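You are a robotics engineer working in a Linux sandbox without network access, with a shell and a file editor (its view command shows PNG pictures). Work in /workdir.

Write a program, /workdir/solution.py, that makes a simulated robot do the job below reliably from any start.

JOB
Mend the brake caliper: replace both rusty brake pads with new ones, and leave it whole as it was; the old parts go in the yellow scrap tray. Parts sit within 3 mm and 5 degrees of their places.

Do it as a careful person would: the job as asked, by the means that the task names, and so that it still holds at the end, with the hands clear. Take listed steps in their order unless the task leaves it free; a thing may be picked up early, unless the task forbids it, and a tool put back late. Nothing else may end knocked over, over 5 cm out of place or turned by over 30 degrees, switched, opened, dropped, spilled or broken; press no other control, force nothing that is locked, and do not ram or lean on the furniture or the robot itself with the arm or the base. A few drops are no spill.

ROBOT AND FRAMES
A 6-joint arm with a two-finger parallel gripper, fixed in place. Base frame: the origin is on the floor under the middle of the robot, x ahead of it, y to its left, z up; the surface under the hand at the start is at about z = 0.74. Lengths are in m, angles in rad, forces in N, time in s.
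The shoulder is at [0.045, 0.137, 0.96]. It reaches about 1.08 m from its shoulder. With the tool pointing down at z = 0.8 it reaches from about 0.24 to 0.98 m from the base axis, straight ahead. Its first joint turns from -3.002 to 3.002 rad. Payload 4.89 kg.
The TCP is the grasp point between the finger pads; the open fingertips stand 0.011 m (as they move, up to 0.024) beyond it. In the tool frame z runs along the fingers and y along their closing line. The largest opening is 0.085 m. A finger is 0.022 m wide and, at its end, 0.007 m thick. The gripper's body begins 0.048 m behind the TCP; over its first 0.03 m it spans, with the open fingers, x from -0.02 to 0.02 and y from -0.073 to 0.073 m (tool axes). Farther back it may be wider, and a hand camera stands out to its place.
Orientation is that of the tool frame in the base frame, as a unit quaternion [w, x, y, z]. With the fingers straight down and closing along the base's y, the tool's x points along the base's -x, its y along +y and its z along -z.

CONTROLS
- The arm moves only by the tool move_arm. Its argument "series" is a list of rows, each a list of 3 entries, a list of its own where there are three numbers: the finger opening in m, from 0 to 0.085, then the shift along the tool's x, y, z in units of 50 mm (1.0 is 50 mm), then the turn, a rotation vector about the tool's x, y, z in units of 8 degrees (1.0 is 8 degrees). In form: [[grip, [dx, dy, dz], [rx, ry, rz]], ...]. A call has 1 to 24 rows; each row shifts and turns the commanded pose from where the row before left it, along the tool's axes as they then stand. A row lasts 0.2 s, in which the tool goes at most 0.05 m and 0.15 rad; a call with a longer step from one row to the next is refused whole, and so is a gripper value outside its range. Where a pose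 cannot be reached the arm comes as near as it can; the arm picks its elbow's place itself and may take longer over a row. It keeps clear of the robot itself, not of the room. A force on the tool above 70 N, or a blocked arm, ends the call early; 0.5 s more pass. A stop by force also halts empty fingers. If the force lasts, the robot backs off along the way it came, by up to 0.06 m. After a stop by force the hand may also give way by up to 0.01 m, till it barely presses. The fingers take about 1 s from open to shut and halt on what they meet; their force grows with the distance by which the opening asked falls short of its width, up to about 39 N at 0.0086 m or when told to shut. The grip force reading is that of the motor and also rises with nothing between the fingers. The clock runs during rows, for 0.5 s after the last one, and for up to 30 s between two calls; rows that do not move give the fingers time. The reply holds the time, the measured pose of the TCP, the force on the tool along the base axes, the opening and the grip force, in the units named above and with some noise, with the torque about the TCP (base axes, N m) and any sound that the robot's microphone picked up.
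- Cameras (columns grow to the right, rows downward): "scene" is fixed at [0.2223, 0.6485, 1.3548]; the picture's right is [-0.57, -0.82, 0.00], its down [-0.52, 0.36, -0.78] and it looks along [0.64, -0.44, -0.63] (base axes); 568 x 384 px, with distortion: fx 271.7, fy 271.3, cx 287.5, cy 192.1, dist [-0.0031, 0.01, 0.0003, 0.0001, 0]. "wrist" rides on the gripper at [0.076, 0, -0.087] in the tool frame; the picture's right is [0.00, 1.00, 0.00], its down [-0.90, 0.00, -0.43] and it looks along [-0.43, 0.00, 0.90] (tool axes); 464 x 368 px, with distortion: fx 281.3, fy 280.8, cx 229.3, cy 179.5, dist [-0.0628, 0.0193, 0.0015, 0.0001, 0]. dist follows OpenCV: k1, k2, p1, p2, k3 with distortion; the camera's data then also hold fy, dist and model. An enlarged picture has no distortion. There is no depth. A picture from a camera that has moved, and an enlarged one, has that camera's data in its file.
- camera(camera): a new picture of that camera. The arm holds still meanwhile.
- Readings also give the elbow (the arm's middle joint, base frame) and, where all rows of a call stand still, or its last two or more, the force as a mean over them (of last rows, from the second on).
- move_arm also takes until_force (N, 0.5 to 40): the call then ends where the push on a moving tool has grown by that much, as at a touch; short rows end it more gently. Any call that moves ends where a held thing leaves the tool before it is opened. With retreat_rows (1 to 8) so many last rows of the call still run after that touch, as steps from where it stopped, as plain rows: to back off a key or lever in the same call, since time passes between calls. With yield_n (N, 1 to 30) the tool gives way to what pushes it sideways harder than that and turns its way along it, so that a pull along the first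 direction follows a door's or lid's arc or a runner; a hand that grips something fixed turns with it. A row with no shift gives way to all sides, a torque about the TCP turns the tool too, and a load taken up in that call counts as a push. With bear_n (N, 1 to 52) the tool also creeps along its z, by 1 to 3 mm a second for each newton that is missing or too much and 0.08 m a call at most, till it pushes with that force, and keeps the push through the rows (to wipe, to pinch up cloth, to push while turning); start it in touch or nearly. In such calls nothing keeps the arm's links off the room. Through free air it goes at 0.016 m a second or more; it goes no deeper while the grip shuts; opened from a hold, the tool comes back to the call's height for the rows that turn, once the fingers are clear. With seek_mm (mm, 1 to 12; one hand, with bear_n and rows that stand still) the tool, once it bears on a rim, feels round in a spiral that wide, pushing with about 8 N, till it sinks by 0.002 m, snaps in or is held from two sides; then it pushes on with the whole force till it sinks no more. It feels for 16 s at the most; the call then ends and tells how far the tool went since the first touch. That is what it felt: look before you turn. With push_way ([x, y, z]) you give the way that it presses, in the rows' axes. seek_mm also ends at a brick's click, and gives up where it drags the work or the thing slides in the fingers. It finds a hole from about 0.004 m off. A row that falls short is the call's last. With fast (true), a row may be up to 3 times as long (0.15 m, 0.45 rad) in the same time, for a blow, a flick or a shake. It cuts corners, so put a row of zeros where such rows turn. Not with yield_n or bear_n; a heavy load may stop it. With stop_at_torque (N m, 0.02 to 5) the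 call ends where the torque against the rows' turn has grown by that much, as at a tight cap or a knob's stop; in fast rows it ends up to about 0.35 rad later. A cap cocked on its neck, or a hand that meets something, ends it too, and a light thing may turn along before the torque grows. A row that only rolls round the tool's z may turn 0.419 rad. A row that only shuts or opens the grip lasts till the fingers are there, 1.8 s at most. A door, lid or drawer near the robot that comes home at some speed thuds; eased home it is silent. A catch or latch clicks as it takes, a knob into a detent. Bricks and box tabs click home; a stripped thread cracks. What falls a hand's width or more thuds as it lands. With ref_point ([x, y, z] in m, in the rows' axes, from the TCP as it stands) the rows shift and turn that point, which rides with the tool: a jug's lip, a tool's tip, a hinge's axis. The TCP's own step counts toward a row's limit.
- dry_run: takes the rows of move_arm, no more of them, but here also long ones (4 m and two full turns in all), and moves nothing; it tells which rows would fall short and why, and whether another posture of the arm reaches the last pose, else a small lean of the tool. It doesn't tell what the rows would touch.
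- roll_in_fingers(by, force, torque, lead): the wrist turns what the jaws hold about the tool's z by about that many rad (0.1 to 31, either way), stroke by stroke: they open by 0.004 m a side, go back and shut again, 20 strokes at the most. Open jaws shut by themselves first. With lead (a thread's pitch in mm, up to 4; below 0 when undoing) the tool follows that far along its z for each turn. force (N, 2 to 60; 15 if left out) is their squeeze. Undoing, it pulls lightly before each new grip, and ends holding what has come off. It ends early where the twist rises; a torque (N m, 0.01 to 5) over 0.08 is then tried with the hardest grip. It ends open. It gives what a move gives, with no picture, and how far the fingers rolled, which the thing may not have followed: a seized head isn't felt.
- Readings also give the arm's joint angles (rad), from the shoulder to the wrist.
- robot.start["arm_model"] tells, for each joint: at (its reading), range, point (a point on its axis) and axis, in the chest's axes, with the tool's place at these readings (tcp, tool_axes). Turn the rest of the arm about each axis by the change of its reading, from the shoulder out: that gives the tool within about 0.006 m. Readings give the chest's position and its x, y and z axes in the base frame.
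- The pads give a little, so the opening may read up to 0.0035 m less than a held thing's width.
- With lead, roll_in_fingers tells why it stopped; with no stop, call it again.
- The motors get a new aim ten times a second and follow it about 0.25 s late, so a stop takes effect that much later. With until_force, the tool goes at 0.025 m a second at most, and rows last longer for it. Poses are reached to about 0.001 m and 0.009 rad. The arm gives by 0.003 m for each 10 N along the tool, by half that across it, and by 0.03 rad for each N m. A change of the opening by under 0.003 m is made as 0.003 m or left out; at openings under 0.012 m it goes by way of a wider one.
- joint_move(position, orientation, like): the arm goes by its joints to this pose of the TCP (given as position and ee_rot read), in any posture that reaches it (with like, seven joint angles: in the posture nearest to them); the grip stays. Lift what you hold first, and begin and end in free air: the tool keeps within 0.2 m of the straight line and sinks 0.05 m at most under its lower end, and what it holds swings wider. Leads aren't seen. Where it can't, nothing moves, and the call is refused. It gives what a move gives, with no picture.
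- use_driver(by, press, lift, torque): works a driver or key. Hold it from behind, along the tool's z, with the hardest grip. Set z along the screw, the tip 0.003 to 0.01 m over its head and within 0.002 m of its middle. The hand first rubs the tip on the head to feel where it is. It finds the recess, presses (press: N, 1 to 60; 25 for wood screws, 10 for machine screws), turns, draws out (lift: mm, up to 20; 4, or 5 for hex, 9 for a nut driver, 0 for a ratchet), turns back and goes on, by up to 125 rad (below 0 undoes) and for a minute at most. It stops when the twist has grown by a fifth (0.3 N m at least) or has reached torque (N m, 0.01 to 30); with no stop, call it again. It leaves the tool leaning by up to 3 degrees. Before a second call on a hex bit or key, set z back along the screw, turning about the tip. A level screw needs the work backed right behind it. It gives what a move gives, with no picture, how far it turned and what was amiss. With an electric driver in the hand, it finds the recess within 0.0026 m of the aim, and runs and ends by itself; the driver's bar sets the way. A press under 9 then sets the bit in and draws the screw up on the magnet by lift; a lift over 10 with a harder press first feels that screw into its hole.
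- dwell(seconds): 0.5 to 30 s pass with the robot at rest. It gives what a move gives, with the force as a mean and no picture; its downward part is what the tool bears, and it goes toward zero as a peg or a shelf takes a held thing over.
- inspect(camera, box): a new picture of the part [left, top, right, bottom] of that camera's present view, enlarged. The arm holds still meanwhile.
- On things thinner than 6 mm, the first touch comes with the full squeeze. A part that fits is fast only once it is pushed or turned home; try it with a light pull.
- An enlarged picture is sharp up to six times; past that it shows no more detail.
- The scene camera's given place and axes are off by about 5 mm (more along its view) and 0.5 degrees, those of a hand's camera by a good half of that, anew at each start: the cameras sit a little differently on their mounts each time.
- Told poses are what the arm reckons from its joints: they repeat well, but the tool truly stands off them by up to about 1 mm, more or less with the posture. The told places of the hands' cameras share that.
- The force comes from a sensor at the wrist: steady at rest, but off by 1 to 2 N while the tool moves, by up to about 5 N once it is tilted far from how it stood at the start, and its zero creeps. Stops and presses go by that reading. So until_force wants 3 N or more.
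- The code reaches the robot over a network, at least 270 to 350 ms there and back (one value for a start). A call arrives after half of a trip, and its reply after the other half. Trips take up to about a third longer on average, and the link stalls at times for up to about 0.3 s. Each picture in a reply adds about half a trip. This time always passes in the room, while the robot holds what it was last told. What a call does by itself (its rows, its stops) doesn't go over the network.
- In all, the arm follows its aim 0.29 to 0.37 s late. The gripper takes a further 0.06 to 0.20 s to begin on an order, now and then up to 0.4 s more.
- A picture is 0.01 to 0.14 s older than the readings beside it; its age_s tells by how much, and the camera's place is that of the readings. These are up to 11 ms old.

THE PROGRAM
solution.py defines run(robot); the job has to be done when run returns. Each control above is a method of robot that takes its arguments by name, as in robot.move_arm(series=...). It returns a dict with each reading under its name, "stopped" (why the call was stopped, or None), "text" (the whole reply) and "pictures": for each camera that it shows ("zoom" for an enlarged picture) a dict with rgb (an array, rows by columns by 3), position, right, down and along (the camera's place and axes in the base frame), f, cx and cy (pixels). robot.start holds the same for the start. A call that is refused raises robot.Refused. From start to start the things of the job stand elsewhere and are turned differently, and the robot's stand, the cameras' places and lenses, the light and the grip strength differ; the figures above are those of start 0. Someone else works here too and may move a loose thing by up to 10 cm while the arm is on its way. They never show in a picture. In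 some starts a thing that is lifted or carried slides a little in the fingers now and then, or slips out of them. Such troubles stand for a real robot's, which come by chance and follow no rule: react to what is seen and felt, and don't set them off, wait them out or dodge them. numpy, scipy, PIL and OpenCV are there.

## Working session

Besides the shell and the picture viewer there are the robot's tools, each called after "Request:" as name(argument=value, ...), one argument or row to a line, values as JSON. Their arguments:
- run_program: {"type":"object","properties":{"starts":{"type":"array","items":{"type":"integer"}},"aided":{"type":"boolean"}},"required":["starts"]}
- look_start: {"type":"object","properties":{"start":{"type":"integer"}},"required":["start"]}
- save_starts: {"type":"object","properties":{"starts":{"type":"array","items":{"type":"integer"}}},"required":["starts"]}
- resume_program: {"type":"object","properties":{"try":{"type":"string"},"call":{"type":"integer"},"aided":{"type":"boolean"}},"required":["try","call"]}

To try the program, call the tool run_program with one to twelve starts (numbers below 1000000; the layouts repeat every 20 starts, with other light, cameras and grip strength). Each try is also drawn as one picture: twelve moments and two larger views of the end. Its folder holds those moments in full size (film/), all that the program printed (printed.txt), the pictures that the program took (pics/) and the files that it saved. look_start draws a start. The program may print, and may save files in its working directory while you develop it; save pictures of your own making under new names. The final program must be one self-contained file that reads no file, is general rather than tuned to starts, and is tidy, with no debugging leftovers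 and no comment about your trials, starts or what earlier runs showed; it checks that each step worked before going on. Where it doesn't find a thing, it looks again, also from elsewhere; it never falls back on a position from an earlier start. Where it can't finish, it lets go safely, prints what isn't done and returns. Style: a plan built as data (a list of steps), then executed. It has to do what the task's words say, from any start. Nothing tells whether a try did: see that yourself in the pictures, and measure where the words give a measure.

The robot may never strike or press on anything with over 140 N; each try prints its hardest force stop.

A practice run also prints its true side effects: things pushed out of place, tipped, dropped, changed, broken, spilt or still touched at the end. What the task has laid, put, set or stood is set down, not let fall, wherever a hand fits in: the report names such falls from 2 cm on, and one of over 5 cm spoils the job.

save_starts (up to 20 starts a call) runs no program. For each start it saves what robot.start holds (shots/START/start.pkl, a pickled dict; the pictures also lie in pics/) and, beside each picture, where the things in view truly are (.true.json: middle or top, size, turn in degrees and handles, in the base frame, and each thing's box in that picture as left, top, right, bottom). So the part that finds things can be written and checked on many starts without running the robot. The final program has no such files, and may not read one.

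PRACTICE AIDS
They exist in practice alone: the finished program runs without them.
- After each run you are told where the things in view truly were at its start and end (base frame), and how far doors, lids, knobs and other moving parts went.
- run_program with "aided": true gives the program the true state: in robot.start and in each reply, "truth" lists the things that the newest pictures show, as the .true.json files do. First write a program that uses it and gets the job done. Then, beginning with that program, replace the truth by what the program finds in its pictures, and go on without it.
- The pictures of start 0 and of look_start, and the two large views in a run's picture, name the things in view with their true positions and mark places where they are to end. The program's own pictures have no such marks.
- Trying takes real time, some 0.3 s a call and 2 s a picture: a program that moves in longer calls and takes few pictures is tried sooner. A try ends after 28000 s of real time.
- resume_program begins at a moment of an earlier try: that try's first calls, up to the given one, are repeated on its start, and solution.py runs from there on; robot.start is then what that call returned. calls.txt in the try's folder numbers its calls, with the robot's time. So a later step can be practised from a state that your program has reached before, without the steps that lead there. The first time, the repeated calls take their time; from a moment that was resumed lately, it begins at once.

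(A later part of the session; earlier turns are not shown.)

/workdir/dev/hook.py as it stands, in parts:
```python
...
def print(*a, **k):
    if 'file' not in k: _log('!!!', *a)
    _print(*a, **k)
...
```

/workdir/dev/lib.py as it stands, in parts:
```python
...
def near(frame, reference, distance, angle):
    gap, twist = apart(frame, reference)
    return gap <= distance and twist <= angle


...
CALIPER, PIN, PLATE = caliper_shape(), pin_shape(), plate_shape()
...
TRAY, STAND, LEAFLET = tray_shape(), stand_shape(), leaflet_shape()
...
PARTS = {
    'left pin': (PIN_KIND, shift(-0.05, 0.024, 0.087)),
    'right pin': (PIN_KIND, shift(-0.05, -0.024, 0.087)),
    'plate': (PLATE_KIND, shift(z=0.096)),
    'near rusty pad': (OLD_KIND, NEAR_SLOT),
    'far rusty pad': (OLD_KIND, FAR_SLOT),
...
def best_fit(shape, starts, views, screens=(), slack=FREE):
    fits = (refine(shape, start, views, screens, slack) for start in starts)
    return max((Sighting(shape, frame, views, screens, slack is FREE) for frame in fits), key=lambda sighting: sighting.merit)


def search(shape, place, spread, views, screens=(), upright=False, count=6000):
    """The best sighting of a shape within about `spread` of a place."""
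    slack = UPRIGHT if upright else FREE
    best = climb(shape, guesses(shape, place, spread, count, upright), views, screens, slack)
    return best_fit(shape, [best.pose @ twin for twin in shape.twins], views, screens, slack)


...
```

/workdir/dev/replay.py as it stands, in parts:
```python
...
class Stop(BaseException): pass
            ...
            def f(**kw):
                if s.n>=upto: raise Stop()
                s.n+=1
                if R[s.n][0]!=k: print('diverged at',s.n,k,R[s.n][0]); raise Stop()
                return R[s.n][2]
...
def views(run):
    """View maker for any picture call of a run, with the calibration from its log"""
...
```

```bash
cd /workdir && cat src/60_job.py; cat dev/build.sh; ls dev
```

```text
# ---------------------------------------------------------------- the job

Goal = namedtuple('Goal', 'pose cost')
ATTEMPTS = 16
ENGAGED = 0.045


def standing_on(shape, rotation, spot):
    """The pose with that rotation whose middle is over the spot and whose lowest point is level with it."""
    corners = apply(rotation, shape.corners)
    return pose(spot - np.r_[apply(rotation, shape.middle)[:2], corners[:, 2].min()]) @ rotation


def at_rest(shape, frame):
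    """How a shape is expected to lie after it is let go at a pose."""
    rest = max(shape.rests, key=lambda each: each[2, :3] @ frame[2, :3] - 8 * each[2, 3])
    corners = apply(frame, shape.corners)
    pivot = corners[corners[:, 2] < corners[:, 2].min() + 0.5 * MM].mean(0)
    tipped = pose(pivot) @ swing(frame[:3, :3] @ rest[2, :3], Z) @ pose(-pivot) @ frame
    return shift(z=corners[:, 2].min() - apply(tipped, shape.corners)[:, 2].min()) @ tipped


class Mechanic:
    """Carries out the steps of the plan. `held` is the part in the hand, and `grasp` how it is held."""

    def __init__(self, robot):
        self.arm = Arm(robot)
        self.eyes = Eyes(robot, self.arm)
        self.bench = Bench(self.arm, self.eyes)
        self.held = self.grasp = None
        self.barred = []

    # ------------------------------------------------------------ where parts are, and are to go

    def seat_goals(self, part):
        seat = self.bench.caliper.pose @ part.seat
        return [Goal(seat @ same, min(k, 1)) for k, same in enumerate(part.kind.alike)]

    def bench_goals(self, part, rotations):
        start = self.arm.pose[:3, 3] if self.held else part.middle
        as_seated = heading((self.bench.caliper.pose @ part.seat)[:3, 0])
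        return [Goal(standing_on(part.shape, turn(Z, as_seated + yaw * DEG) @ rotation, spot),
                     cost + 0.25 * rank + abs(yaw) / 120)
                for rank, spot in enumerate(self.bench.free_spots(part, start, self.barred))
                for yaw in range(-180, 180, 30) for rotation, cost in rotations]

    def tray_goals(self, part):
        tray, goals = self.bench.tray, []
        for x, y, yaw, tilt in itertools.product((-0.02, 0, 0.02), (-0.046, 0.046), range(0, 360, 90),
                                                 (45, 52, 90, -45, -52, -90)):
            frame = tray.pose @ standing_on(part.shape, turn(Z, yaw * DEG) @ turn(X, tilt * DEG), (x, y, 0.004))
            middle = apply(at_rest(part.shape, frame), part.shape.middle)
            crowded = max(0, 0.05 - self.bench.room_around(middle[None], part, tray)[0])
            refused = sum(np.linalg.norm(apply(frame, part.shape.middle) - spot) < 0.03 for spot in self.barred)
            goals.append(Goal(frame, 100 * crowded + 2 * refused + 3 * np.cos(tilt * DEG)))
        return goals

    def nearest_seat(self, part):
        return min((goal.pose for goal in self.seat_goals(part)), key=lambda each: apart(each, part.pose)[1])

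    def way_out(self, part):
        return self.bench.caliper.pose[:3, :3] @ unit(part.kind.way_in[-1][:3, 3])

    def is_seated(self, part, distance=2.8 * MM, angle=4 * DEG):
        middle = pose(part.shape.middle)
        return near(part.pose @ middle, self.nearest_seat(part) @ middle, distance, angle)

    def proud(self, pin):
        """How far a pin stands out from its seat; infinite if it is not in its holes."""
        head, tip = apply(inverse(self.bench.caliper.pose @ pin.seat) @ pin.pose, [0 * X, PIN_TIP])
        return -head[0] if max(np.hypot(*head[1:]), np.hypot(*tip[1:])) < 0.004 and tip[0] > head[0] else np.inf

    def is_aside(self, part):
        return all(gap_between(part.shape, part.pose, thing.shape, thing.pose) > 0.01
                   for thing in (self.bench.caliper, self.bench.tray))

    def is_scrapped(self, part):
        corners = apply(inverse(self.bench.tray.pose) @ part.pose, part.shape.corners)
        return (np.abs(corners) < (0.08, 0.1, 0.03)).all()

    # ------------------------------------------------------------ choosing a grasp

    def crowding(self, part, tool, grasp):
        """A cost for how near the hand comes to things as it goes to a grasp and closes there."""
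        rooms = [self.bench.room(tool, grasp.width, part)]
        for back in (0, 0.02):
            if min(rooms[-1]) > 0:
                rooms.append(self.bench.room(tool @ shift(z=-back), grasp.opening, part))
        beside, below = np.min(rooms, axis=0)
        return 4 * MM / beside + 0.5 * MM / below if beside > 0.8 * MM and below > 0.8 * MM else np.inf

    def can_serve(self, tool):
        """Whether the arm can come to a pose and leave it, both upward and along the fingers."""
        return self.arm.reaches(shift(z=0.06) @ tool, tool, tool @ shift(z=-0.045))

    def best_goal(self, part, grasp, goals, limit=np.inf):
        """The cheapest goal that can be reached with a grasp, and its cost."""
        tools = np.array([goal.pose for goal in goals]) @ grasp.pose
        costs = strain(tools) + [goal.cost for goal in goals]
        best = None
        for k in np.argsort(costs)[:30]:
            if costs[k] + 0.15 >= limit:
                break
            cost = costs[k] + self.crowding(part, tools[k], grasp)
            if cost < limit and self.can_serve(tools[k]):
                best, limit = goals[k], cost - 0.1
        return best, limit

    def choose(self, part, goals, seating=False):
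        """The best grasp that takes the part from where it lies to one of the goals, with that goal."""
        grasps = [grasp for grasp in part.kind.grasps if grasp.seats or not seating]
        in_part = np.array([grasp.pose for grasp in grasps])
        tools = part.pose @ in_part
        tilts = np.arccos(np.clip(-in_part[:, :3, 2] @ np.array([goal.pose[2, :3] for goal in goals]).T, -1, 1))
        least = np.where(tilts < MOST_TILT, (tilts / (45 * DEG)) ** 2 + [goal.cost for goal in goals], np.inf).min(1)
        costs = strain(tools) + [grasp.cost for grasp in grasps]
        best, limit = None, np.inf
        for k in np.argsort(costs + least):
            if costs[k] + least[k] + 0.3 >= limit:
                break
            closed = hand_shape(round(grasps[k].width + 2 * MM, 3))
            if (apply(tools[k], closed.corners)[:, 2].min() < BENCH_Z
                    or gap_between(closed, in_part[k], part.shape, np.eye(4), 2 * MM) < 0.5 * MM):
                continue
            cost = costs[k] + self.crowding(part, tools[k], grasps[k])
            if cost + least[k] < limit:
                goal, rest = self.best_goal(part, grasps[k], goals, limit - cost)
                if goal and self.can_serve(tools[k]):
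                    best, limit = (grasps[k], goal.pose), cost + rest
        return best

    # ------------------------------------------------------------ taking and putting

    def grip(self, part, grasp):
        """Close the fingers on a part, after a last look that it has not been moved."""
        arm, bench = self.arm, self.bench
        tool = part.pose @ grasp.pose
        arm.grip = grasp.opening
        arm.settle(*bench.route(tool @ shift(z=-0.04)))
        view = self.eyes.close_up(apply(part.pose, part.shape.corners))
        seen = best_fit(part.shape, [part.pose], [view], bench.screens(part), SNUG)
        if seen.in_sight > 0.15 and (seen.edges + seen.colour < 1 or not near(seen.pose, part.pose, 3 * MM, 6 * DEG)):
            raise Setback(f'the {part.name} is no longer where it was seen')
        if arm.move(tool, step=0.004, until_force=4):
            if not near(arm.pose, tool, 2.5 * MM, 2 * DEG):
                raise Setback(f'the fingers met something on their way to the {part.name}')
            tool = arm.aim @ shift(z=-0.7 * MM)
        arm.settle(tool)
        arm.jaws(0)
        if abs(arm.width - grasp.width) > 2.5 * MM:
            arm.jaws(max(grasp.opening, min(OPEN, arm.width + 0.01)))
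            raise Setback(f'the fingers did not close on the {part.name} as planned')
        self.held, part.pose = part, None
        self.hold(grasp)

    def hold(self, grasp):
        self.grasp, self.bench.load = grasp, (self.held.shape, inverse(grasp.pose))

    def held_pose(self):
        return self.arm.pose @ inverse(self.grasp.pose)

    def check_held(self):
        if self.arm.width < self.grasp.width - 3 * MM:
            raise Setback(f'the {self.held.name} is no longer between the fingers')

    def lift(self):
        """Draw the held part out of the caliper if it is in it, and raise it clear of everything."""
        arm, part = self.arm, self.held
        caliper = self.bench.caliper.pose
        if part.kind is PIN_KIND:
            x, y, z = apply(inverse(caliper) @ self.held_pose(), PIN_TIP)
            if abs(x) < 0.055 and np.hypot(abs(y) - 0.024, z - 0.087) < 0.008:
                arm.move(pose(self.way_out(part) * (x + 0.06)) @ arm.aim, step=0.006)
        rise = next((rise for rise in np.arange(0.02, 0.12, 0.01)
                     if self.bench.headroom(shift(z=rise) @ arm.aim) > 0.015), 0.12)
        if arm.move(shift(z=rise) @ arm.aim, step=0.005, until_force=30):
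            self.release()
            raise Setback(f'the {part.name} is caught')
        self.check_held()

    def measure_grasp(self):
        """See how the part truly sits between the fingers."""
        shape, frame = self.bench.load
        self.check_held()
        view = self.eyes.close_up(apply(self.held_pose(), shape.corners)).in_hand()
        self.hold(self.grasp._replace(pose=inverse(fit_between_fingers(shape, frame, view))))

    def release(self):
        arm, part = self.arm, self.held
        part.pose = self.held_pose()
        arm.jaws(self.grasp.opening)
        self.held = self.bench.load = None
        arm.move(arm.aim @ shift(z=-0.045), step=0.008)

    def set_down(self, goal, surface=GREY):
        """Lower the held part at the goal till it touches, and let go."""
        arm, part = self.arm, self.held
        arm.move(*self.bench.route(shift(z=0.06) @ goal @ self.grasp.pose), step=0.03)
        self.measure_grasp()
        tool = goal @ self.grasp.pose
        if (not self.bench.looks_bare(part.shape, goal, surface)
                or arm.move(shift(z=0.015) @ tool, step=0.005, until_force=4)
                or not arm.move(shift(z=-0.01) @ tool, step=0.0015, until_force=3)):
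            self.barred.append(apply(goal, part.shape.middle))
            raise Setback(f'the place for the {part.name} is not as expected')
        self.release()
        part.pose = at_rest(part.shape, part.pose)

    def push_home(self, seat):
        """Push the held part along its way in, and ease off; tells whether it got there."""
        arm, push = self.arm, self.held.kind.push
        out, tool = self.way_out(self.held), seat @ self.grasp.pose
        arm.sounds = ''
        arm.move(pose(-out * (0.002 + GIVE * push)) @ tool, step=0.003 if push > 10 else 0.0015, until_force=push)
        short = (arm.pose - tool)[:3, 3] @ out
        arm.move(pose(out * (short + 0.3 * MM)) @ tool, step=0.003)
        self.check_held()
        self.held.latched = 'snap' in arm.sounds
        return short < (ENGAGED if self.held.kind is PIN_KIND else 0.004)

    def insert(self, seat):
        """Bring the held part to the mouth of its seat and feel it in."""
        def tools(target):
            axes = pose(target[:3, 3], self.bench.caliper.pose[:3, :3])
            return [axes @ move @ inverse(axes) @ target @ self.grasp.pose for move in part.kind.way_in]

        arm, part = self.arm, self.held
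        arm.move(*self.bench.route(pose(0.02 * self.way_out(part)) @ tools(seat)[0]), step=0.03)
        for aside in part.kind.feelers:
            self.measure_grasp()
            target = pose(self.bench.caliper.pose[:3, :3] @ aside * MM) @ seat
            mouth, *inside = tools(target)
            arm.settle(mouth, step=0.006)
            if not any(arm.move(tool, step=0.003, until_force=8) for tool in inside) and self.push_home(target):
                return self.release()
            arm.move(pose(0.005 * self.way_out(part)) @ mouth, step=0.006)
        raise Setback(f'the {part.name} did not go in')

    def press(self, pin):
        """Press on a pin's head with the side of the shut fingers till it goes no farther."""
        arm = self.arm
        home = self.bench.caliper.pose @ pin.seat @ shift(-0.018, 0, fingertip(0) - 0.005) @ DOWN
        out = self.way_out(pin)
        behind = pose(out * (self.proud(pin) + 0.008)) @ home
        arm.jaws(0)
        arm.settle(*self.bench.route(shift(z=0.03) @ behind))
        if arm.move(behind, step=0.005, until_force=4):
            raise Setback(f'the fingers met something behind the {pin.name}')
        arm.move(pose(-0.015 * out) @ home, step=0.003, until_force=38)
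        pin.latched = (arm.pose - home)[:3, 3] @ out < 0.004
        arm.move(behind, shift(z=0.04) @ behind, step=0.008)

    def adjust(self, part):
        """Ease a part that is nearly in its seat the rest of the way; tells whether it could be gripped."""
        seat = self.nearest_seat(part)
        choice = self.is_seated(part, 7 * MM, 35 * DEG) and self.choose(part, [Goal(seat, 0)], True)
        if choice:
            self.grip(part, choice[0])
            self.push_home(seat)
            self.release()
        return bool(choice)

    def recover(self):
        """After a setback, leave the hand in free air and take note of a part that is gone from it."""
        arm, part = self.arm, self.held
        if part:
            arm.jaws(0)
        if part and arm.width < self.grasp.width - 3 * MM:
            frame = self.held_pose()
            while apply(frame, part.shape.corners)[:, 2].min() > BENCH_Z and self.bench.room_for(part.shape, frame) > -MM:
                frame = shift(z=-0.002) @ frame
            part.pose, self.held, self.bench.load = frame, None, None
        if self.held:
            self.lift()
        elif self.bench.headroom(arm.aim) < 0.015:
            arm.move(arm.aim @ shift(z=-0.04), step=0.01)

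    def advance(self, part, goals, finish, seating=False):
        """Take the part to one of the goals or, if no grasp allows that, to a better pose on the bench."""
        resting = [(turn(Z, RANDOM.uniform(-np.pi, np.pi)) @ pose(rotation=rest[:3, :3]), 4 * angle_between(rest[2, :3], Z))
                   for rest in part.shape.rests]
        stages = [(goals, finish, seating), (self.bench_goals(part, part.kind.ready), self.set_down, False),
                  (self.bench_goals(part, resting), self.set_down, False)]
        for goals, finish, seating in stages:
            if self.held:
                goal, _ = self.best_goal(part, self.grasp, goals)
                if goal and not seating:
                    return finish(goal.pose)
            elif choice := self.choose(part, goals, seating):
                self.grip(part, choice[0])
                self.lift()
                return finish(choice[1])
        raise Setback(f'there is no room to handle the {part.name}')

    # ------------------------------------------------------------ steps; each tells whether it found its work done

    def survey(self):
        self.bench.survey()
        return True

    def lay_aside(self, part):
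        if not self.held and self.is_aside(part):
            return True
        self.advance(part, self.bench_goals(part, part.kind.ready), self.set_down)
        return False

    def scrap(self, part):
        self.bench.find_tray(self.bench.overviews(self.bench.tray.middle, CLOSE_BY + WHOLE_BENCH))
        if not self.held and self.is_scrapped(part):
            return True
        self.advance(part, self.tray_goals(part), lambda goal: self.set_down(goal, YELLOW))
        return False

    def fit(self, part):
        if not self.held and self.is_seated(part):
            return True
        self.advance(part, self.seat_goals(part), self.insert, True)
        return False

    def drive_home(self, pin):
        if self.held or self.proud(pin) > ENGAGED:
            goals = [Goal(self.bench.caliper.pose @ pin.seat @ turn(X, roll * DEG), 0) for roll in range(0, 360, 30)]
            self.advance(pin, goals, self.insert, True)
        elif pin.latched and self.proud(pin) < 1.5 * MM:
            return True
        else:
            self.press(pin)
        return False

    def check(self, part):
        if self.is_seated(part, 2 * MM):
            return True
        if not self.adjust(part):
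            raise Impasse(f'the {part.name} is out of its place')
        return False

    def perform(self, action, name):
        """Look, act and look again, until the step's work is seen to be done."""
        parts = [self.bench.parts[name]] if name else []
        troubled, self.barred = False, []
        for _ in range(ATTEMPTS):
            try:
                if troubled:
                    troubled = False
                    self.recover()
                if parts and not self.held:
                    self.bench.locate(*parts)
                if action(self, *parts):
                    return
            except Setback as setback:
                print(f'{action.__name__} {name}: {setback}')
                troubled = True
        raise Impasse('too many attempts')

    def withdraw(self):
        """Put down what is still held, and raise the hand."""
        arm = self.arm
        if self.held:
            with suppress(Setback):
                self.lay_aside(self.held)
        if self.held:
            with suppress(Setback):
                arm.move(shift(z=BENCH_Z - arm.aim[2, 3]) @ arm.aim, step=0.004, until_force=3)
            self.release()
        arm.move(shift(z=max(0, CEILING - 0.03 - arm.aim[2, 3])) @ arm.aim)


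PLAN = [
    (Mechanic.survey, ''),
    (Mechanic.lay_aside, 'left pin'),
    (Mechanic.lay_aside, 'right pin'),
    (Mechanic.lay_aside, 'plate'),
    (Mechanic.scrap, 'near rusty pad'),
    (Mechanic.scrap, 'far rusty pad'),
    (Mechanic.fit, 'far new pad'),
    (Mechanic.fit, 'near new pad'),
    (Mechanic.fit, 'plate'),
    (Mechanic.drive_home, 'right pin'),
    (Mechanic.drive_home, 'left pin'),
    (Mechanic.check, 'plate'),
    (Mechanic.check, 'right pin'),
    (Mechanic.check, 'left pin'),
]


def run(robot):
    mechanic = Mechanic(robot)
    for done, (action, name) in enumerate(PLAN):
        try:
            mechanic.perform(action, name)
        except (Impasse, robot.Refused) as reason:
            print(f'Stopped: {reason}. Not done:', ', '.join(f'{step.__name__} {what}' for step, what in PLAN[done:]))
            break
    else:
        print('Both pads are replaced, and the caliper is whole again.')
    with suppress(Setback, robot.Refused):
        mechanic.withdraw()
cd /workdir; cat src/*.py > dev/lib.py
[ "$1" = dev ] && cat dev/lib.py dev/hook.py > solution.py
[ "$1" = final ] && cp dev/lib.py solution.py
true
base.py
build.sh
cal.pkl
e1.py
e2.py
e3.py
e4.py
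e5.py
e6.py
e7.py
hook.py
lg.sh
lib.py
locerr.py
mont.py
p1.txt
p2.txt
replay.py
sub.py
t1.py
t2.py
t3.py
t4.py
t5.py
t6.py
t7.py
t8.py
t_edge.py
t_inh.py
t_plan.py
t_plan2.py
tri.py
util.py
```

```bash
cd /workdir/dev && cat hook.py sub.py replay.py lg.sh locerr.py t_inh.py util.py; ls ../runs
```

```text
# ======================= DEV HOOK =======================
import pickle as _pk, time as _tm, traceback as _tb, os as _os
np.set_printoptions(precision=1, suppress=True, linewidth=250)
_L = open(_os.environ.get('HOOKLOG', 'log.txt'), 'w'); _S = dict(n=0, pic=0, t=0, depth=0, M=None, truth={}, rec=[], t0=_tm.time())
def _log(*a):
    print('%4d %5.0f' % (_S['n'], _S['t']), ' ' * _S['depth'], *a, file=_L); _L.flush()
def _f(v): return '[' + ' '.join('%.1f' % x for x in v) + ']'
def _mm(a, b=np.eye(4)): return _f(difference(a, b) * np.r_[[1000] * 3, [1 / DEG] * 3])
def _C():
    M = _S['M']; return np.eye(4) if M is None or M.bench.caliper.pose is None else inverse(M.bench.caliper.pose)
def _rel(a): return None if a is None else _mm(_C() @ a)
class _Rob:
    def __init__(s, r): s.r = r; s.start = r.start; s.Refused = r.Refused; _S['rec'].append(('start', {}, dict(r.start)))
    def __getattr__(s, k):
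        def call(**kw):
            rep = getattr(s.r, k)(**kw); _S['n'] += 1; _S['t'] = rep.get('time', _S['t']); _S['rec'].append((k, kw, dict(rep)))
            if k in ('camera', 'inspect') and rep.get('truth'): _S['truth'] = rep['truth']
            if k == 'move_arm' and (rep['stopped'] or 'until_force' in kw or rep.get('heard') or not np.any([r[1:] for r in kw['series']])):
                _log('mv', kw.get('until_force', ''), _f(apply(_C(), rep['position']) * 1000), 'F', _f(_C()[:3, :3] @ rep.get('mean force', rep['contact_force'])), 'w %.1f' % (rep['grip_width'] * 1000), (rep['stopped'] or '')[11:50], rep.get('heard') or '')
            return rep
        return call
def _wrap(cls, name, before=None, after=None):
    f = getattr(cls, name)
    def g(*a, **k):
        if before: _log(name, before(*a, **k))
        _S['depth'] += 1
        try: r = f(*a, **k)
        finally: _S['depth'] -= 1
        if after: _log(name, '->', after(r, *a, **k))
        return r
    g.__name__ = name; setattr(cls, name, g)
def _true(part, frame=None):
    middle = part.middle if frame is None else apply(frame, part.shape.middle)
    key = {id(PIN): 'pin', id(PLATE): 'plate', id(NEW_PAD): 'new', id(OLD_PAD): 'rusty'}[id(part.shape)]
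    c = [t for t in _S['truth'] if key in t['name'] and 'centre' in t]
    if not c: return ''
    t = min(c, key=lambda t: np.linalg.norm(middle - t['centre']))
    return 'err ' + _f(_C()[:3, :3] @ (middle - t['centre']) * 1000) + ' y%s t%s' % (t.get('yaw'), t.get('tilt'))
def _sg(s): return 'in %.2f e %.2f c %.2f m %.0f %s' % (s.in_sight, s.edges, s.colour, s.merit, 'S' * int(s.sure))
_bf, _cl, _se = best_fit, climb, search
def _mk(f, name):
    def g(*a, **k):
        _S['in'] = _S.get('in', 0) + 1; r = f(*a, **k); _S['in'] -= 1
        if not _S['in']: _log('.' + name, _mm(r.pose) if r.pose[2, 3] < .4 else _rel(r.pose), _sg(r))
        return r
    return g
best_fit, climb, search = _mk(_bf, 'fit'), _mk(_cl, 'climb'), _mk(_se, 'search')
def _gr(g): return 'w%.0f o%.0f %s c%.1f' % (g.width * 1000, g.opening * 1000, _mm(inverse(g.pose)), g.cost)
def _perf(m, action, name=''):
    _S['M'] = m; return '=========== %s %s (real %.0f cpu %.0f)' % (action.__name__, name, _tm.time() - _S['t0'], _tm.process_time())
_wrap(Mechanic, 'perform', _perf)
_wrap(Bench, 'locate', None, lambda r, b, p, *a: (p.name, _rel(p.pose), _true(p)))
_wrap(Bench, 'measure_caliper', None, lambda r, b, p: (_mm(b.caliper.pose), _mm(b.eyes.lens.correction)))
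_wrap(Mechanic, 'choose', None, lambda r, m, p, *a: r and (_gr(r[0]), 'tilt %.0f %.0f' % tuple(angle_between((x @ r[0].pose)[:3, 2], -Z) / DEG for x in (p.pose, r[1])), _rel(r[1])))
def _mg(m, *a): _S['g'] = inverse(m.grasp.pose); return '@ %s %s' % (m.held.name, _mm(_S['g']))
_wrap(Mechanic, 'measure_grasp', _mg, lambda r, m, *a: 'slid ' + _mm(inverse(m.grasp.pose), _S['g']) + ' ' + _true(m.held, m.held_pose()))
_ex = Bench.examine
def _examine(b, part, frame):
    e = dict(name=part.name, frame=frame, first=_S['n'], poses={t.name: t.pose for t in b.known()}); _S['rec'][0][1].setdefault('examine', []).append(e)
    r = _ex(b, part, frame); e.update(last=_S['n'], result=r); return r
Bench.examine = _examine
_wrap(Mechanic, 'press', lambda m, p: '%.1f' % (m.proud(p) * 1000))
_wrap(Bench, 'looks_bare', None, lambda r, *a: r)
_wrap(Mechanic, 'release', lambda m, *a: _rel(m.held_pose()))
_print = print
def print(*a, **k):
    if 'file' not in k: _log('!!!', *a)
    _print(*a, **k)
_run = run
def run(robot):
    try: _run(_Rob(robot))
    except Exception: _log(_tb.format_exc()); _print(_tb.format_exc()[-600:])
    _log('END real %.0f cpu %.0f' % (_tm.time() - _S['t0'], _tm.process_time()))
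    if 'HOOKLOG' not in _os.environ: _pk.dump(_S['rec'], open('rec.pkl', 'wb'))
def sub(f,*pairs):
    f='/workdir/src/'+f if '/' not in f else f
    s=open(f).read()
    for a,b in pairs:
        assert a in s,(f,a); s=s.replace(a,b)
    open(f,'w').write(s)
def between(f,a,b,new):
    f='/workdir/src/'+f if '/' not in f else f
    s=open(f).read(); i=s.index(a); j=s.index(b,i) if b else len(s)
    open(f,'w').write(s[:i]+new+s[j:])
import sys, os, pickle, types
os.environ['HOOKLOG']='/tmp/replay.txt'; os.environ['OMP_NUM_THREADS']='1'
from util import *
class Stop(BaseException): pass
def rec(run):
    R=pickle.load(open(f'/workdir/runs/{run}/rec.pkl','rb'))
    for a,b in zip(R,R[1:]):
        for k in ('position','ee_rot','grip_width'): b[2].setdefault(k,a[2][k])
    return R
def pics(run, ids):
    R=rec(run); return [list(R[i][2]['pictures'].values())[0]['rgb'] for i in ids]
def replay(run, upto, src=None):
    """re-run the run's own solution on its recorded replies; stops before call upto+1. returns module namespace"""
    R=rec(run)
    class Rob:
        start=R[0][2]; n=0
        class Refused(Exception): pass
        def __getattr__(s,k):
            def f(**kw):
                if s.n>=upto: raise Stop()
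                s.n+=1
                if R[s.n][0]!=k: print('diverged at',s.n,k,R[s.n][0]); raise Stop()
                return R[s.n][2]
            return f
    m=types.ModuleType('m'); exec(compile(open(src or f'/workdir/runs/{run}/solution.py').read(),'sol','exec'),m.__dict__)
    try: m.run(Rob())
    except Stop: pass
    return m, m._S['M']
def views(run):
    """View maker for any picture call of a run, with the calibration from its log"""
    import re
    R=rec(run); t=open(f'/workdir/runs/{run}/log.txt').read()
    a,b=re.search(r"measure_caliper -> \('\[(.*?)\]', '\[(.*?)\]'",t).groups()
    C=P(a); lens=Lens(); lens.correction=P(b)
    W=[(i,r[2]) for i,r in enumerate(R) if r[1].get('camera')=='wrist']
    ms=[inverse(tool_of(r))@told_pose(list(r['pictures'].values())[0]) for i,r in W]
    mount=nudged(ms[0], np.median([difference(m,ms[0]) for m in ms],0))
    def V(i):
        r=R[i][2]; p=list(r['pictures'].values())[0]
        if R[i][1]['camera']=='scene':
            l=Lens(); v=View(p,l); l.balance(v); return v
        return View(p,lens,(hand_shape(round(r['grip_width'],3),True),told_pose(p)@inverse(mount)))
    lens.balance(V(W[1][0]))
    return V,C,R
def P(a):
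    v=np.array(a.split() if isinstance(a,str) else a,float); return nudged(np.eye(4),v*np.r_[[1e-3]*3,[DEG]*3])
if __name__=='__main__':
    ims=pics(sys.argv[1],[int(a) for a in sys.argv[2:]]); mont(ims,min(4,len(ims)))
# lg.sh run from to
grep -v "\.fit\|\.climb\|measure_grasp @\|looks_bare -> True" /workdir/runs/$1/log.txt | awk -v a=${2:-0} -v b=${3:-99999} '($1>=a && $1<=b) || $1+0==0' | grep -v "mv  \[.*w [0-9.]*  $\|mv \(4\|30\) .*w [0-9.]*  $" | sed 's/: the force on the tool changed b.*//; s/  */ /g' | cut -c1-170
import sys,re,glob
for f in sorted(glob.glob(f'/workdir/runs/{sys.argv[1]}*/log.txt')):
    for l in open(f):
        m=re.search(r"(locate|measure_grasp) ->.*err \[(.*?)\]",l)
        if m and sum(float(x)**2 for x in m.group(2).split())**.5>(2.6 if m.group(1)=='locate' else 3.5): print(f.split('/')[3],re.sub(' +',' ',l.strip())[:150])
from replay import *
V,C,R=views('008_start0')
cases=((63,PIN,'-9 0 21 0 180 0'),(100,PIN,'-9 0 21 0 180 0'),(131,PLATE,'0 0 29.5 0 180 0'),(185,OLD_PAD,'0 0 41.4 0 180 0'),(268,OLD_PAD,'0 0 41.4 180 0 0'),(335,NEW_PAD,'0 0 37.4 180 0 0'),(391,NEW_PAD,'0 0 37.4 0 180 0'),(466,PLATE,'0 0 29.5 0 180 0'))
for K in ((3,3,1,.4),(6,3,1,.4),(3,6,1,.4)):
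  lib.K1,lib.K2,lib.K3,lib.K4=K; print(K)
  for i,sh,nom in cases:
    v=V(i).in_hand(); fr=P(nom); t=time.time()
    f=fit_between_fingers(sh,fr,v); out=[i,dmm(f,fr).round(1)[[0,2,4]],round(time.time()-t,1),'|']
    for d in ([5,0,0,0,0,0],[0,0,-6,0,0,0],[-3,0,-4,0,7,0],[2,0,-3,0,-10,0]):
        g=fit_between_fingers(sh,nudged(fr,np.array(d)*np.r_[[1e-3]*3,[DEG]*3]),v)
        out.append(dmm(g,f).round(1)[[0,2,4]])
    print(*out)
import sys, os, json, pickle, time
os.system('sh /workdir/dev/build.sh')
sys.path.insert(0,'/workdir/dev')
from lib import *
import lib
from PIL import Image
np.set_printoptions(precision=2, suppress=True, linewidth=200)
S12=[0,1,4,5,6,10,11,12,13,16,18,19]
def tool_of(a):
    q=a['ee_rot']; return pose(a['position'], Rotation.from_quat(list(q[1:])+[q[0]]).as_matrix())
def load_pic(f):
    p=json.load(open(f+'.json')); p['rgb']=np.array(Image.open(f+'.png').convert('RGB')); return p
def load(s):
    d=pickle.load(open(f'/workdir/runs/006_start{s}/data.pkl','rb'))
    w=[e for e in d if e['tag']!='scene']
    ms=[inverse(tool_of(e['arm']))@told_pose(e['pic']) for e in w]
    mount=nudged(ms[0], np.median([difference(m,ms[0]) for m in ms],0))
    lens=Lens(); lens.balance([e['pic'] for e in d if e['tag']=='first']); lens.mount=mount
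    out={}
    for e in w:
        out.setdefault(e['tag'],[]).append(View(e['pic'],lens,(hand_shape(e['arm']['grip_width'],True), told_pose(e['pic'])@inverse(mount))))
    sl=Lens(); e=[e for e in d if e['tag']=='scene'][0]; sl.balance([e['pic']]); out['scene']=[View(e['pic'],sl)]
    T={}
    for e in d:
        for t in e['truth'] or []:
            if 'centre' in t and t not in T.setdefault(t['name'],[]): T[t['name']].append(t)
    pl=T['anti-rattle plate'][0]
    C=shift(*pl['centre'][:2],0.74)@turn(Z,(pl['yaw']+90)*DEG)
    return out,lens,C,T
def fitted(C):
    return [(k.shape,C@s) for n,(k,s) in PARTS.items() if 'new' not in n]
def draw(view, things, sc=2, gamma=0.75, hand=True):
    im=cv2.resize(np.uint8(255*(view.image.clip(0,255)/255)**gamma),None,fx=sc,fy=sc,interpolation=cv2.INTER_CUBIC)
    for k,(sh,fr) in enumerate(things):
        scr=[t for j,t in enumerate(things) if j!=k]
        m=EdgeMatch(view,sh,fr,view.screens(scr) if hand else scr,0.001)
        for p,o,c in zip(m.pixels,m.offsets,m.clarity):
            q=(p+0.5)*sc-0.5
            cv2.circle(im,(int(q[0]*16),int(q[1]*16)),16,(0,255,0) if c>0 and abs(o)<2*m.noise else (255,0,255),-1,cv2.LINE_AA,4)
    return im
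def mont(ims, cols, f='/workdir/a.png'):
    W=max(i.shape[1] for i in ims);H=max(i.shape[0] for i in ims)
    M=np.zeros((H*((len(ims)+cols-1)//cols),W*cols,3),np.uint8)
    for k,i in enumerate(ims): M[k//cols*H:k//cols*H+i.shape[0],k%cols*W:k%cols*W+i.shape[1]]=i
    Image.fromarray(M).save(f)
def dmm(a,b=np.eye(4)):
    return difference(a,b)*np.r_[[1000]*3,[1/DEG]*3]

def planes_fit(items, sym=(0,1), reaches=(4,4,3,3,3,2.5,2.5,2.5,2.5)):
    keys={}; ms=[]
    for view,sh,fr,scr,off in items:
        m=EdgeMatch(view,sh,fr,scr,0.001)
        if not len(m.index): continue
        g=m.by_pose[:,:3]@fr[:3,:3]; J=np.zeros((len(g),200))
        for k,i in enumerate(m.index):
            n1,n2=sh.normals[:,i]; p=sh.points[i]
            if n1@n2>0.9999: continue
            A=np.linalg.inv(np.array([n1,n2,sh.tangents[i]]))
            for j,n in enumerate((n1,n2)):
                nn=n.copy(); pp=p.copy()
                for ax in sym:
                    if pp[ax]<0: nn[ax]*=-1; pp[ax]*=-1
                key=tuple(np.round(nn,2)+0.0)+(round(float(nn@(pp-off))*1000+.001,1),)
                if sh is PIN: key=(key[0],0,0,key[3])
                J[k,keys.setdefault(key,len(keys))]+=g[k]@A[:,j]/1000
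        ms.append((view,m,J))
    n=len(keys); x=np.zeros(n)
    for r in reaches:
        H=np.eye(n); b=-x.copy()
        for view,m,J in ms:
            J=J[:,:n]; m.reach=r
            m.offsets,st=view.edge_offsets(m.pixels+m.normals*(J@x)[:,None],m.normals,r); m.clarity=np.minimum(1,st/5)
            H+=(J.T*m.weights*5)@J; b+=(J.T*m.weights*5)@m.offsets
        x+=np.linalg.solve(H,b)
    sd=np.sqrt(np.diag(np.linalg.inv(H)))
    print('; '.join(f"{tuple(float(a) for a in k[:3])} {k[3]}->{k[3]+x[i]:.2f}".replace('.0,',',').replace('.0)',')') for k,i in sorted(keys.items()) if sd[i]<0.15))
def run_views(run, ids, lens):
    out=[]
    for i in ids:
        p=load_pic(f'/workdir/runs/{run}/pics/{i:03d}_zoom'); out.append(View(p,lens,(hand_shape(0.0852,True),told_pose(p)@inverse(lens.mount))))
    return out
def pad_truth(t):
    F=shift(*t['centre'])@turn(Z,t['yaw']*DEG)@turn(X,-t['tilt']*DEG)
    return F@shift(y=-0.005)
002_start0
003_start0
004_start0
005_start0
006_start0
006_start1
006_start10
006_start11
006_start12
006_start13
006_start16
006_start18
006_start19
006_start4
006_start5
006_start6
007_start0
008_start0
009_start0
009_start12
009_start5
010_start1
010_start16
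010_start2
010_start3
010_start4
010_start6
```

```bash
cd /workdir/dev && export OMP_NUM_THREADS=1 && python locerr.py 010; python locerr.py 009; sh lg.sh 010_start4 255 310
```

```text
010_start1 145 279 locate -> ('near rusty pad', '[-24.0 -0.1 64.5 -127.3 127.2 0.3]', 'err [-2.6 0.1 -1.5] y-45.0 t0')
010_start3 169 342 measure_grasp -> slid [-2.8 0.4 -3.5 0.2 20.6 0.3] err [2.7 -1.1 2.6] y45.0 t44
010_start4 98 203 measure_grasp -> slid [-3.1 -0.0 3.3 -0.7 -1.0 0.0] err [3.2 0.3 -2.4] y-135.0 t90
010_start4 208 436 measure_grasp -> slid [-2.9 -0.1 -1.7 0.2 17.5 -0.1] err [3.5 -0.9 0.7] y-45.0 t45
010_start4 278 583 measure_grasp -> slid [1.7 -0.4 0.8 -0.2 0.0 0.3] err [-0.6 1.3 4.6] y-135.0 t0
010_start4 287 602 measure_grasp -> slid [3.0 0.1 1.8 0.2 3.4 -0.2] err [0.2 4.2 3.6] y-135.0 t1
010_start4 551 1122 measure_grasp -> slid [-2.6 -0.1 2.4 -0.2 -0.5 -0.1] err [3.1 0.4 -2.1] y-136.0 t90
010_start4 701 1420 measure_grasp -> slid [-2.8 -0.1 2.3 -0.5 -0.5 -0.2] err [2.9 0.4 -2.1] y-135.0 t89
009_start0 148 283 locate -> ('near rusty pad', '[-24.5 -2.1 62.1 -1.2 1.9 90.0]', 'err [-2.3 -2.9 -3.8] y-90.0 t0')
009_start0 339 651 locate -> ('near new pad', '[-23.5 -4.8 59.1 126.3 126.4 -4.1]', 'err [1.0 -5.6 -7.0] y-90.0 t2')
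009_start12 526 1024 locate -> ('right pin', '[-49.7 -23.9 86.5 27.0 -0.7 -0.2]', 'err [2.6 -0.3 0.2] y-135.0 t90')
009_start12 558 1095 locate -> ('right pin', '[-48.3 -23.7 86.7 2.0 1.2 -0.3]', 'err [6.2 0.7 -1.1] y-135.0 t91')
009_start12 581 1136 locate -> ('right pin', '[-49.8 -23.8 86.6 -0.6 -0.6 -0.4]', 'err [4.6 0.5 0.2] y-135.0 t91')
009_start12 718 1402 locate -> ('right pin', '[-50.0 -24.2 86.4 117.6 -0.1 -0.1]', 'err [4.4 0.3 -0.5] y-135.0 t91')
009_start5 149 289 locate -> ('near rusty pad', '[-19.3 -9.3 56.8 -74.9 66.0 62.1]', 'err [1.9 -9.5 -9.2] y-45.0 t0')
009_start5 178 344 locate -> ('near rusty pad', '[-22.9 10.4 59.1 -70.3 67.5 67.7]', 'err [-1.7 10.1 -6.8] y-45.0 t0')
009_start5 218 417 locate -> ('near rusty pad', '[-25.7 -5.9 59.1 69.2 72.1 -69.8]', 'err [-2.0 -6.1 -6.8] y-45.0 t0')
009_start5 237 464 locate -> ('near rusty pad', '[-17.9 -4.1 47.8 -73.8 64.9 62.9]', 'err [3.2 -4.4 -18.2] y-45.0 t0')
009_start5 246 498 locate -> ('near rusty pad', '[-19.4 -8.3 58.8 73.9 64.6 -62.4]', 'err [4.2 -8.6 -6.8] y-45.0 t0')
009_start5 266 541 locate -> ('near rusty pad', '[-9.0 -12.9 52.8 77.7 54.4 -54.3]', 'err [14.6 -13.1 -12.6] y-45.0 t0')
009_start5 284 586 locate -> ('near rusty pad', '[-13.4 4.9 69.9 114.9 115.1 22.0]', 'err [10.2 4.7 4.6] y-45.0 t0')
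 259 541 locate -> ('far new pad', '[23.9 0.4 65.3 -1.0 -1.3 90.1]', 'err [-0.1 0.3 -0.6] y45.0 t2')
 259 541 perform =========== fit near new pad (real 433 cpu 75)
 265 553 locate -> ('near new pad', '[-12.7 -419.4 28.6 -7.3 -2.2 33.5]', 'err [0.8 -0.3 -0.9] y-11.0 t8')
 267 553 choose -> ('w5 o20 [0.0 0.0 37.4 0.0 180.0 0.0] c0.8', 'tilt 8 0', '[-24.5 0.0 66.0 0.0 -0.0 -90.0]')
 278 583 measure_grasp -> slid [1.7 -0.4 0.8 -0.2 0.0 0.3] err [-0.6 1.3 4.6] y-135.0 t0
 283 595 mv 8 [-24.6 -1.1 112.7] F [-0.4 0.5 -2.0] w 4.9 
 284 598 mv 7 [-24.5 -1.0 108.7] F [-0.8 0.4 -2.1] w 4.9 row 7
 287 602 measure_grasp -> slid [3.0 0.1 1.8 0.2 3.4 -0.2] err [0.2 4.2 3.6] y-135.0 t1
 292 612 mv 8 [-22.6 -1.7 145.6] F [-0.2 0.4 -1.6] w 4.9 row 6
 294 614 measure_grasp -> slid [-4.1 0.1 3.7 0.1 -3.0 0.1] err [0.5 0.0 -1.2] y-135.0 t4
 299 626 mv 8 [-25.1 -0.3 117.9] F [-0.4 0.2 -2.0] w 4.9 
 300 629 mv 7 [-24.9 -0.6 108.9] F [-1.6 -1.3 4.8] w 4.9 row 11
 301 631 release [-24.8 -0.1 65.4 0.3 0.2 -90.1]
 310 646 locate -> ('near new pad', '[-22.8 0.3 65.2 0.1 -0.1 -89.9]', 'err [1.5 0.1 -0.7] y-135.0 t2')
 310 646 perform =========== fit plate (real 508 cpu 80)
```

```bash
cd /workdir/runs && for d in 009* 010*; do grep "measure_grasp" $d/log.txt | paste - - | sed 's/  */ /g' | python3 -c "
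import sys,re
for l in sys.stdin:
    m=re.search(r'(\d+) \d+ measure_grasp @ (.*?) \[(.*?)\].*slid \[(.*?)\] (.*)',l)
    s=[float(x) for x in m.group(4).split()]
    e=re.search(r'err \[(.*?)\]',l); e=[float(x) for x in e.group(1).split()] if e else [0]
    if max(map(abs,s[:3]))>1.8 or abs(s[4])>3 or max(map(abs,e))>2.2: print('$d',int(m.group(1))+1,m.group(2),[round(float(x)) for x in m.group(3).split()],'slid',s[0],s[2],s[4],m.group(5))
"; done; cat 009*/log.txt 010*/log.txt | grep -c "measure_grasp @"
```

```text
009_start0 64 left pin [-9, 0, 21, 0, 180, 0] slid -2.2 0.4 -2.5 err [2.0 -0.6 0.9] y-90.0 t89
009_start0 97 right pin [-9, 0, 21, 0, 180, 0] slid -1.9 0.1 -2.3 err [1.4 -0.9 1.1] y-90.0 t90
009_start0 167 near rusty pad [0, 0, 41, 180, 0, 0] slid 2.5 -2.4 0.8 err [0.1 -1.4 -2.7] y0.0 t45
009_start0 278 near new pad [0, 0, 37, 0, 180, 0] slid -1.3 0.9 0.0 err [1.0 -2.3 -2.2] y-90.0 t0
009_start0 400 near new pad [11, 0, 30, 35, 35, 85] slid -0.7 1.9 -2.8 err [0.1 -0.5 -1.0] y101.0 t86
009_start12 181 near rusty pad [0, 0, 37, 0, 180, 0] slid -0.7 2.0 -0.7 err [-0.1 1.2 -0.6] y-45.0 t45
009_start5 348 near rusty pad [0, 0, 41, 0, 180, 0] slid 1.0 0.2 -4.5 err [-1.0 -0.4 -0.5] y45.0 t45
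010_start1 61 left pin [-9, 0, 21, 0, 180, 0] slid -2.7 2.7 -2.8 err [1.9 -0.2 -0.9] y-45.0 t90
010_start1 276 far new pad [0, 0, 37, 0, 180, 0] slid 0.4 2.8 0.4 err [-0.2 0.1 -1.0] y135.0 t0
010_start1 352 plate [0, 0, 30, 0, 180, 0] slid -0.7 1.9 0.4 err [0.5 -0.1 0.2] y-45.0 t10
010_start1 650 left pin [-6, 0, 20, 0, 174, -47] slid -1.9 0.3 -0.9 err [1.5 0.4 -0.8] y-46.0 t90
010_start1 846 left pin [-6, 0, 20, 0, 174, -47] slid -2.1 2.4 -1.2 err [1.6 -0.3 -0.7] y-45.0 t90
010_start16 92 right pin [-9, 0, 21, 0, 180, 0] slid -5.0 0.9 -5.4 err [0.6 -0.2 1.5] y-134.0 t93
010_start16 196 far rusty pad [0, 0, 41, 0, 180, 0] slid 1.3 -0.2 -5.2 err [-0.8 -0.8 0.3] y-44.0 t45
010_start16 335 plate [0, 0, 30, 0, 180, 0] slid -0.8 3.6 -1.0 err [-0.1 -0.5 0.6] y45.0 t9
010_start16 603 left pin [-6, 0, 20, 0, 174, -47] slid -1.0 1.9 -0.6 err [1.0 -0.1 -1.3] y-135.0 t90
010_start2 97 right pin [-9, 0, 21, 0, 180, 0] slid -2.0 1.1 -1.3 err [2.1 0.0 -0.9] y-90.0 t90
010_start2 197 near rusty pad [-3, 0, 14, 69, -69, -69] slid -1.1 -1.1 3.9 err [-0.6 0.3 -0.5] y0.0 t93
010_start2 603 right pin [-6, 0, 20, 0, 174, -47] slid -2.1 1.1 -0.7 err [2.6 0.4 -0.5] y-90.0 t90
010_start2 744 left pin [-6, 0, 20, 0, 174, -47] slid -1.3 1.4 -0.2 err [2.4 -0.2 -1.0] y-90.0 t90
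010_start2 887 left pin [-6, 0, 20, 0, 174, -47] slid -1.9 0.9 -0.3 err [1.7 -0.0 -0.9] y-90.0 t90
010_start3 99 right pin [-9, 0, 21, 0, 180, 0] slid -2.3 1.1 -0.3 err [1.2 0.0 -1.0] y-45.0 t89
010_start3 169 near rusty pad [0, 0, 41, 0, 180, 0] slid -2.8 -3.5 20.6 err [2.7 -1.1 2.6] y45.0 t44
010_start3 468 right pin [-6, 0, 20, 0, 174, -47] slid -0.5 0.4 0.2 err [2.3 -0.1 -1.1] y-46.0 t89
010_start3 545 right pin [-6, 0, 20, 0, 174, -47] slid -0.9 0.9 -0.2 err [2.6 -0.3 -1.9] y-45.0 t90
010_start3 714 right pin [-6, 0, 20, 0, 174, -47] slid -1.2 1.2 -3.5 err [2.0 0.4 0.7] y-45.0 t89
010_start4 62 left pin [-9, 0, 21, 0, 180, 0] slid -2.6 2.4 -1.5 err [2.7 0.4 -1.4] y-135.0 t90
010_start4 98 right pin [-9, 0, 21, 0, 180, 0] slid -3.1 3.3 -1.0 err [3.2 0.3 -2.4] y-135.0 t90
010_start4 171 near rusty pad [0, 0, 41, 180, 0, 0] slid -1.6 1.9 -0.6 err [1.1 1.3 -0.7] y135.0 t45
010_start4 208 far rusty pad [0, 0, 37, 0, 180, 0] slid -2.9 -1.7 17.5 err [3.5 -0.9 0.7] y-45.0 t45
010_start4 278 near new pad [0, 0, 37, 0, 180, 0] slid 1.7 0.8 0.0 err [-0.6 1.3 4.6] y-135.0 t0
010_start4 287 near new pad [2, 0, 38, 0, -180, 0] slid 3.0 1.8 3.4 err [0.2 4.2 3.6] y-135.0 t1
010_start4 294 near new pad [5, 0, 40, 0, -176, 0] slid -4.1 3.7 -3.0 err [0.5 0.0 -1.2] y-135.0 t4
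010_start4 373 right pin [-6, 0, 20, 0, 174, -47] slid -1.8 2.1 0.0 err [2.2 0.4 -1.7] y-135.0 t90
010_start4 427 right pin [-6, 0, 20, 0, 174, -47] slid -1.9 2.2 -0.6 err [2.2 0.6 -1.8] y-135.0 t90
010_start4 501 right pin [-6, 0, 20, 0, 174, -47] slid -1.8 2.6 -0.2 err [2.8 0.4 -1.7] y-135.0 t90
010_start4 551 right pin [-6, 0, 20, 0, 174, -47] slid -2.6 2.4 -0.5 err [3.1 0.4 -2.1] y-136.0 t90
010_start4 577 right pin [-6, 0, 20, 0, 174, -47] slid -1.3 1.9 -0.6 err [1.8 -0.0 -1.2] y-135.0 t90
010_start4 701 right pin [-6, 0, 20, 0, 174, -47] slid -2.8 2.3 -0.5 err [2.9 0.4 -2.1] y-135.0 t89
010_start6 210 near rusty pad [0, 0, 37, 0, 180, 0] slid 1.3 -0.4 -4.5 err [-1.2 -0.6 -0.4] y45.0 t45
213
```

```bash
cd /workdir/dev && export OMP_NUM_THREADS=1 && cat > t9.py <<'E'
from replay import *
for run in sys.argv[1:]:
    V,C,R=views(run)
    shapes={'caliper':CALIPER,'tray':TRAY,'stand':STAND,'leaflet':LEAFLET,**{n:k.shape for n,(k,s) in PARTS.items()}}
    for e in R[0][1]['examine']:
        if 'pad' not in e['name']: continue
        C=e['poses']['caliper']; seat=C@PARTS[e['name']][1]
        if not near(e['frame'],seat,.01,.3): continue
        vs=[V(i) for i in range(e['first']+1,e['last']+1) if R[i][0]=='inspect'][:2]
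        scr=[(shapes[n],p) for n,p in e['poses'].items() if n!=e['name']]
        sh=shapes[e['name']]
        out=[]
        for tw in sh.twins:
            s=best_fit(sh,[seat@tw],vs,scr); out.append('%.0f(%.2f %.2f%s)'%(s.merit,s.edges,s.colour,' S'*int(s.sure)))
        print(run,e['first'],e['name'],*out)
E
python t9.py 010_start{1,2,3,4,6,16}
```

```text
010_start1 138 near rusty pad 83(0.84 0.80 S) 122(0.85 0.84 S) 81(0.82 0.80 S) 26(0.81 0.67)
010_start1 215 far rusty pad 94(0.88 0.77 S) 53(0.83 0.61 S) 52(0.73 0.69 S) 56(0.83 0.67 S)
010_start1 285 far new pad 225(0.86 0.93 S) -4(0.74 0.44) 58(0.62 0.73 S) 6(0.80 0.51)
010_start1 323 near new pad 103(0.80 0.75 S) -32(0.68 0.43) 21(0.64 0.77) -12(0.74 0.41)
010_start2 140 near rusty pad 58(0.70 0.75 S) 35(0.67 0.69 S) 91(0.71 0.79 S) 43(0.66 0.71 S)
010_start2 211 far rusty pad 143(0.79 0.92 S) 21(0.70 0.59) -5(0.63 0.56) 80(0.84 0.69 S)
010_start2 275 far new pad 228(0.84 0.98 S) 3(0.76 0.49) 55(0.62 0.73 S) 12(0.83 0.60)
010_start2 309 near new pad 127(0.74 0.88 S) -52(0.65 0.40) 118(0.63 0.90 S) -11(0.67 0.49)
010_start3 143 near rusty pad 113(0.87 0.83 S) 74(0.84 0.67 S) 71(0.75 0.76 S) 50(0.83 0.66 S)
010_start3 183 far rusty pad 135(0.86 0.85 S) 32(0.79 0.60) 37(0.71 0.61 S) 47(0.85 0.71)
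010_start3 258 far new pad 224(0.84 0.89 S) -37(0.74 0.33) 122(0.66 0.86 S) -4(0.76 0.43)
010_start3 293 near new pad 101(0.85 0.75 S) -13(0.70 0.45) 58(0.65 0.82 S) -2(0.70 0.49)
010_start4 142 near rusty pad 91(0.83 0.81 S) 49(0.80 0.61 S) 70(0.72 0.79 S) 60(0.84 0.66 S)
010_start4 185 far rusty pad 103(0.81 0.82 S) 21(0.73 0.58) 51(0.72 0.67 S) 49(0.85 0.67 S)
010_start4 253 far new pad 208(0.85 0.92 S) -26(0.73 0.38) 100(0.64 0.85 S) 3(0.80 0.46)
010_start4 303 near new pad 81(0.73 0.75 S) -42(0.63 0.43) 23(0.54 0.80) -44(0.63 0.40)
010_start6 139 near rusty pad 81(0.81 0.81 S) 93(0.80 0.78 S) 74(0.80 0.79 S) 23(0.81 0.66)
010_start6 224 far rusty pad 110(0.86 0.82 S) 53(0.81 0.63 S) 44(0.69 0.68 S) 60(0.85 0.62 S)
010_start6 294 far new pad 176(0.74 0.88 S) -77(0.63 0.33) 103(0.59 0.85 S) -38(0.66 0.41)
010_start6 353 near new pad 106(0.78 0.80 S) -5(0.70 0.48) 70(0.61 0.84 S) -33(0.65 0.43)
010_start16 127 near rusty pad 71(0.74 0.82 S) 48(0.73 0.73 S) 70(0.74 0.83 S) 19(0.70 0.68)
010_start16 170 far rusty pad 144(0.85 0.90 S) 43(0.77 0.60) 36(0.70 0.62 S) 55(0.86 0.69 S)
010_start16 235 far new pad 204(0.82 0.89 S) -51(0.71 0.33) 119(0.67 0.84 S) -15(0.75 0.40)
010_start16 307 near new pad 104(0.80 0.75 S) -34(0.68 0.41) 23(0.64 0.77) -26(0.72 0.38)
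```

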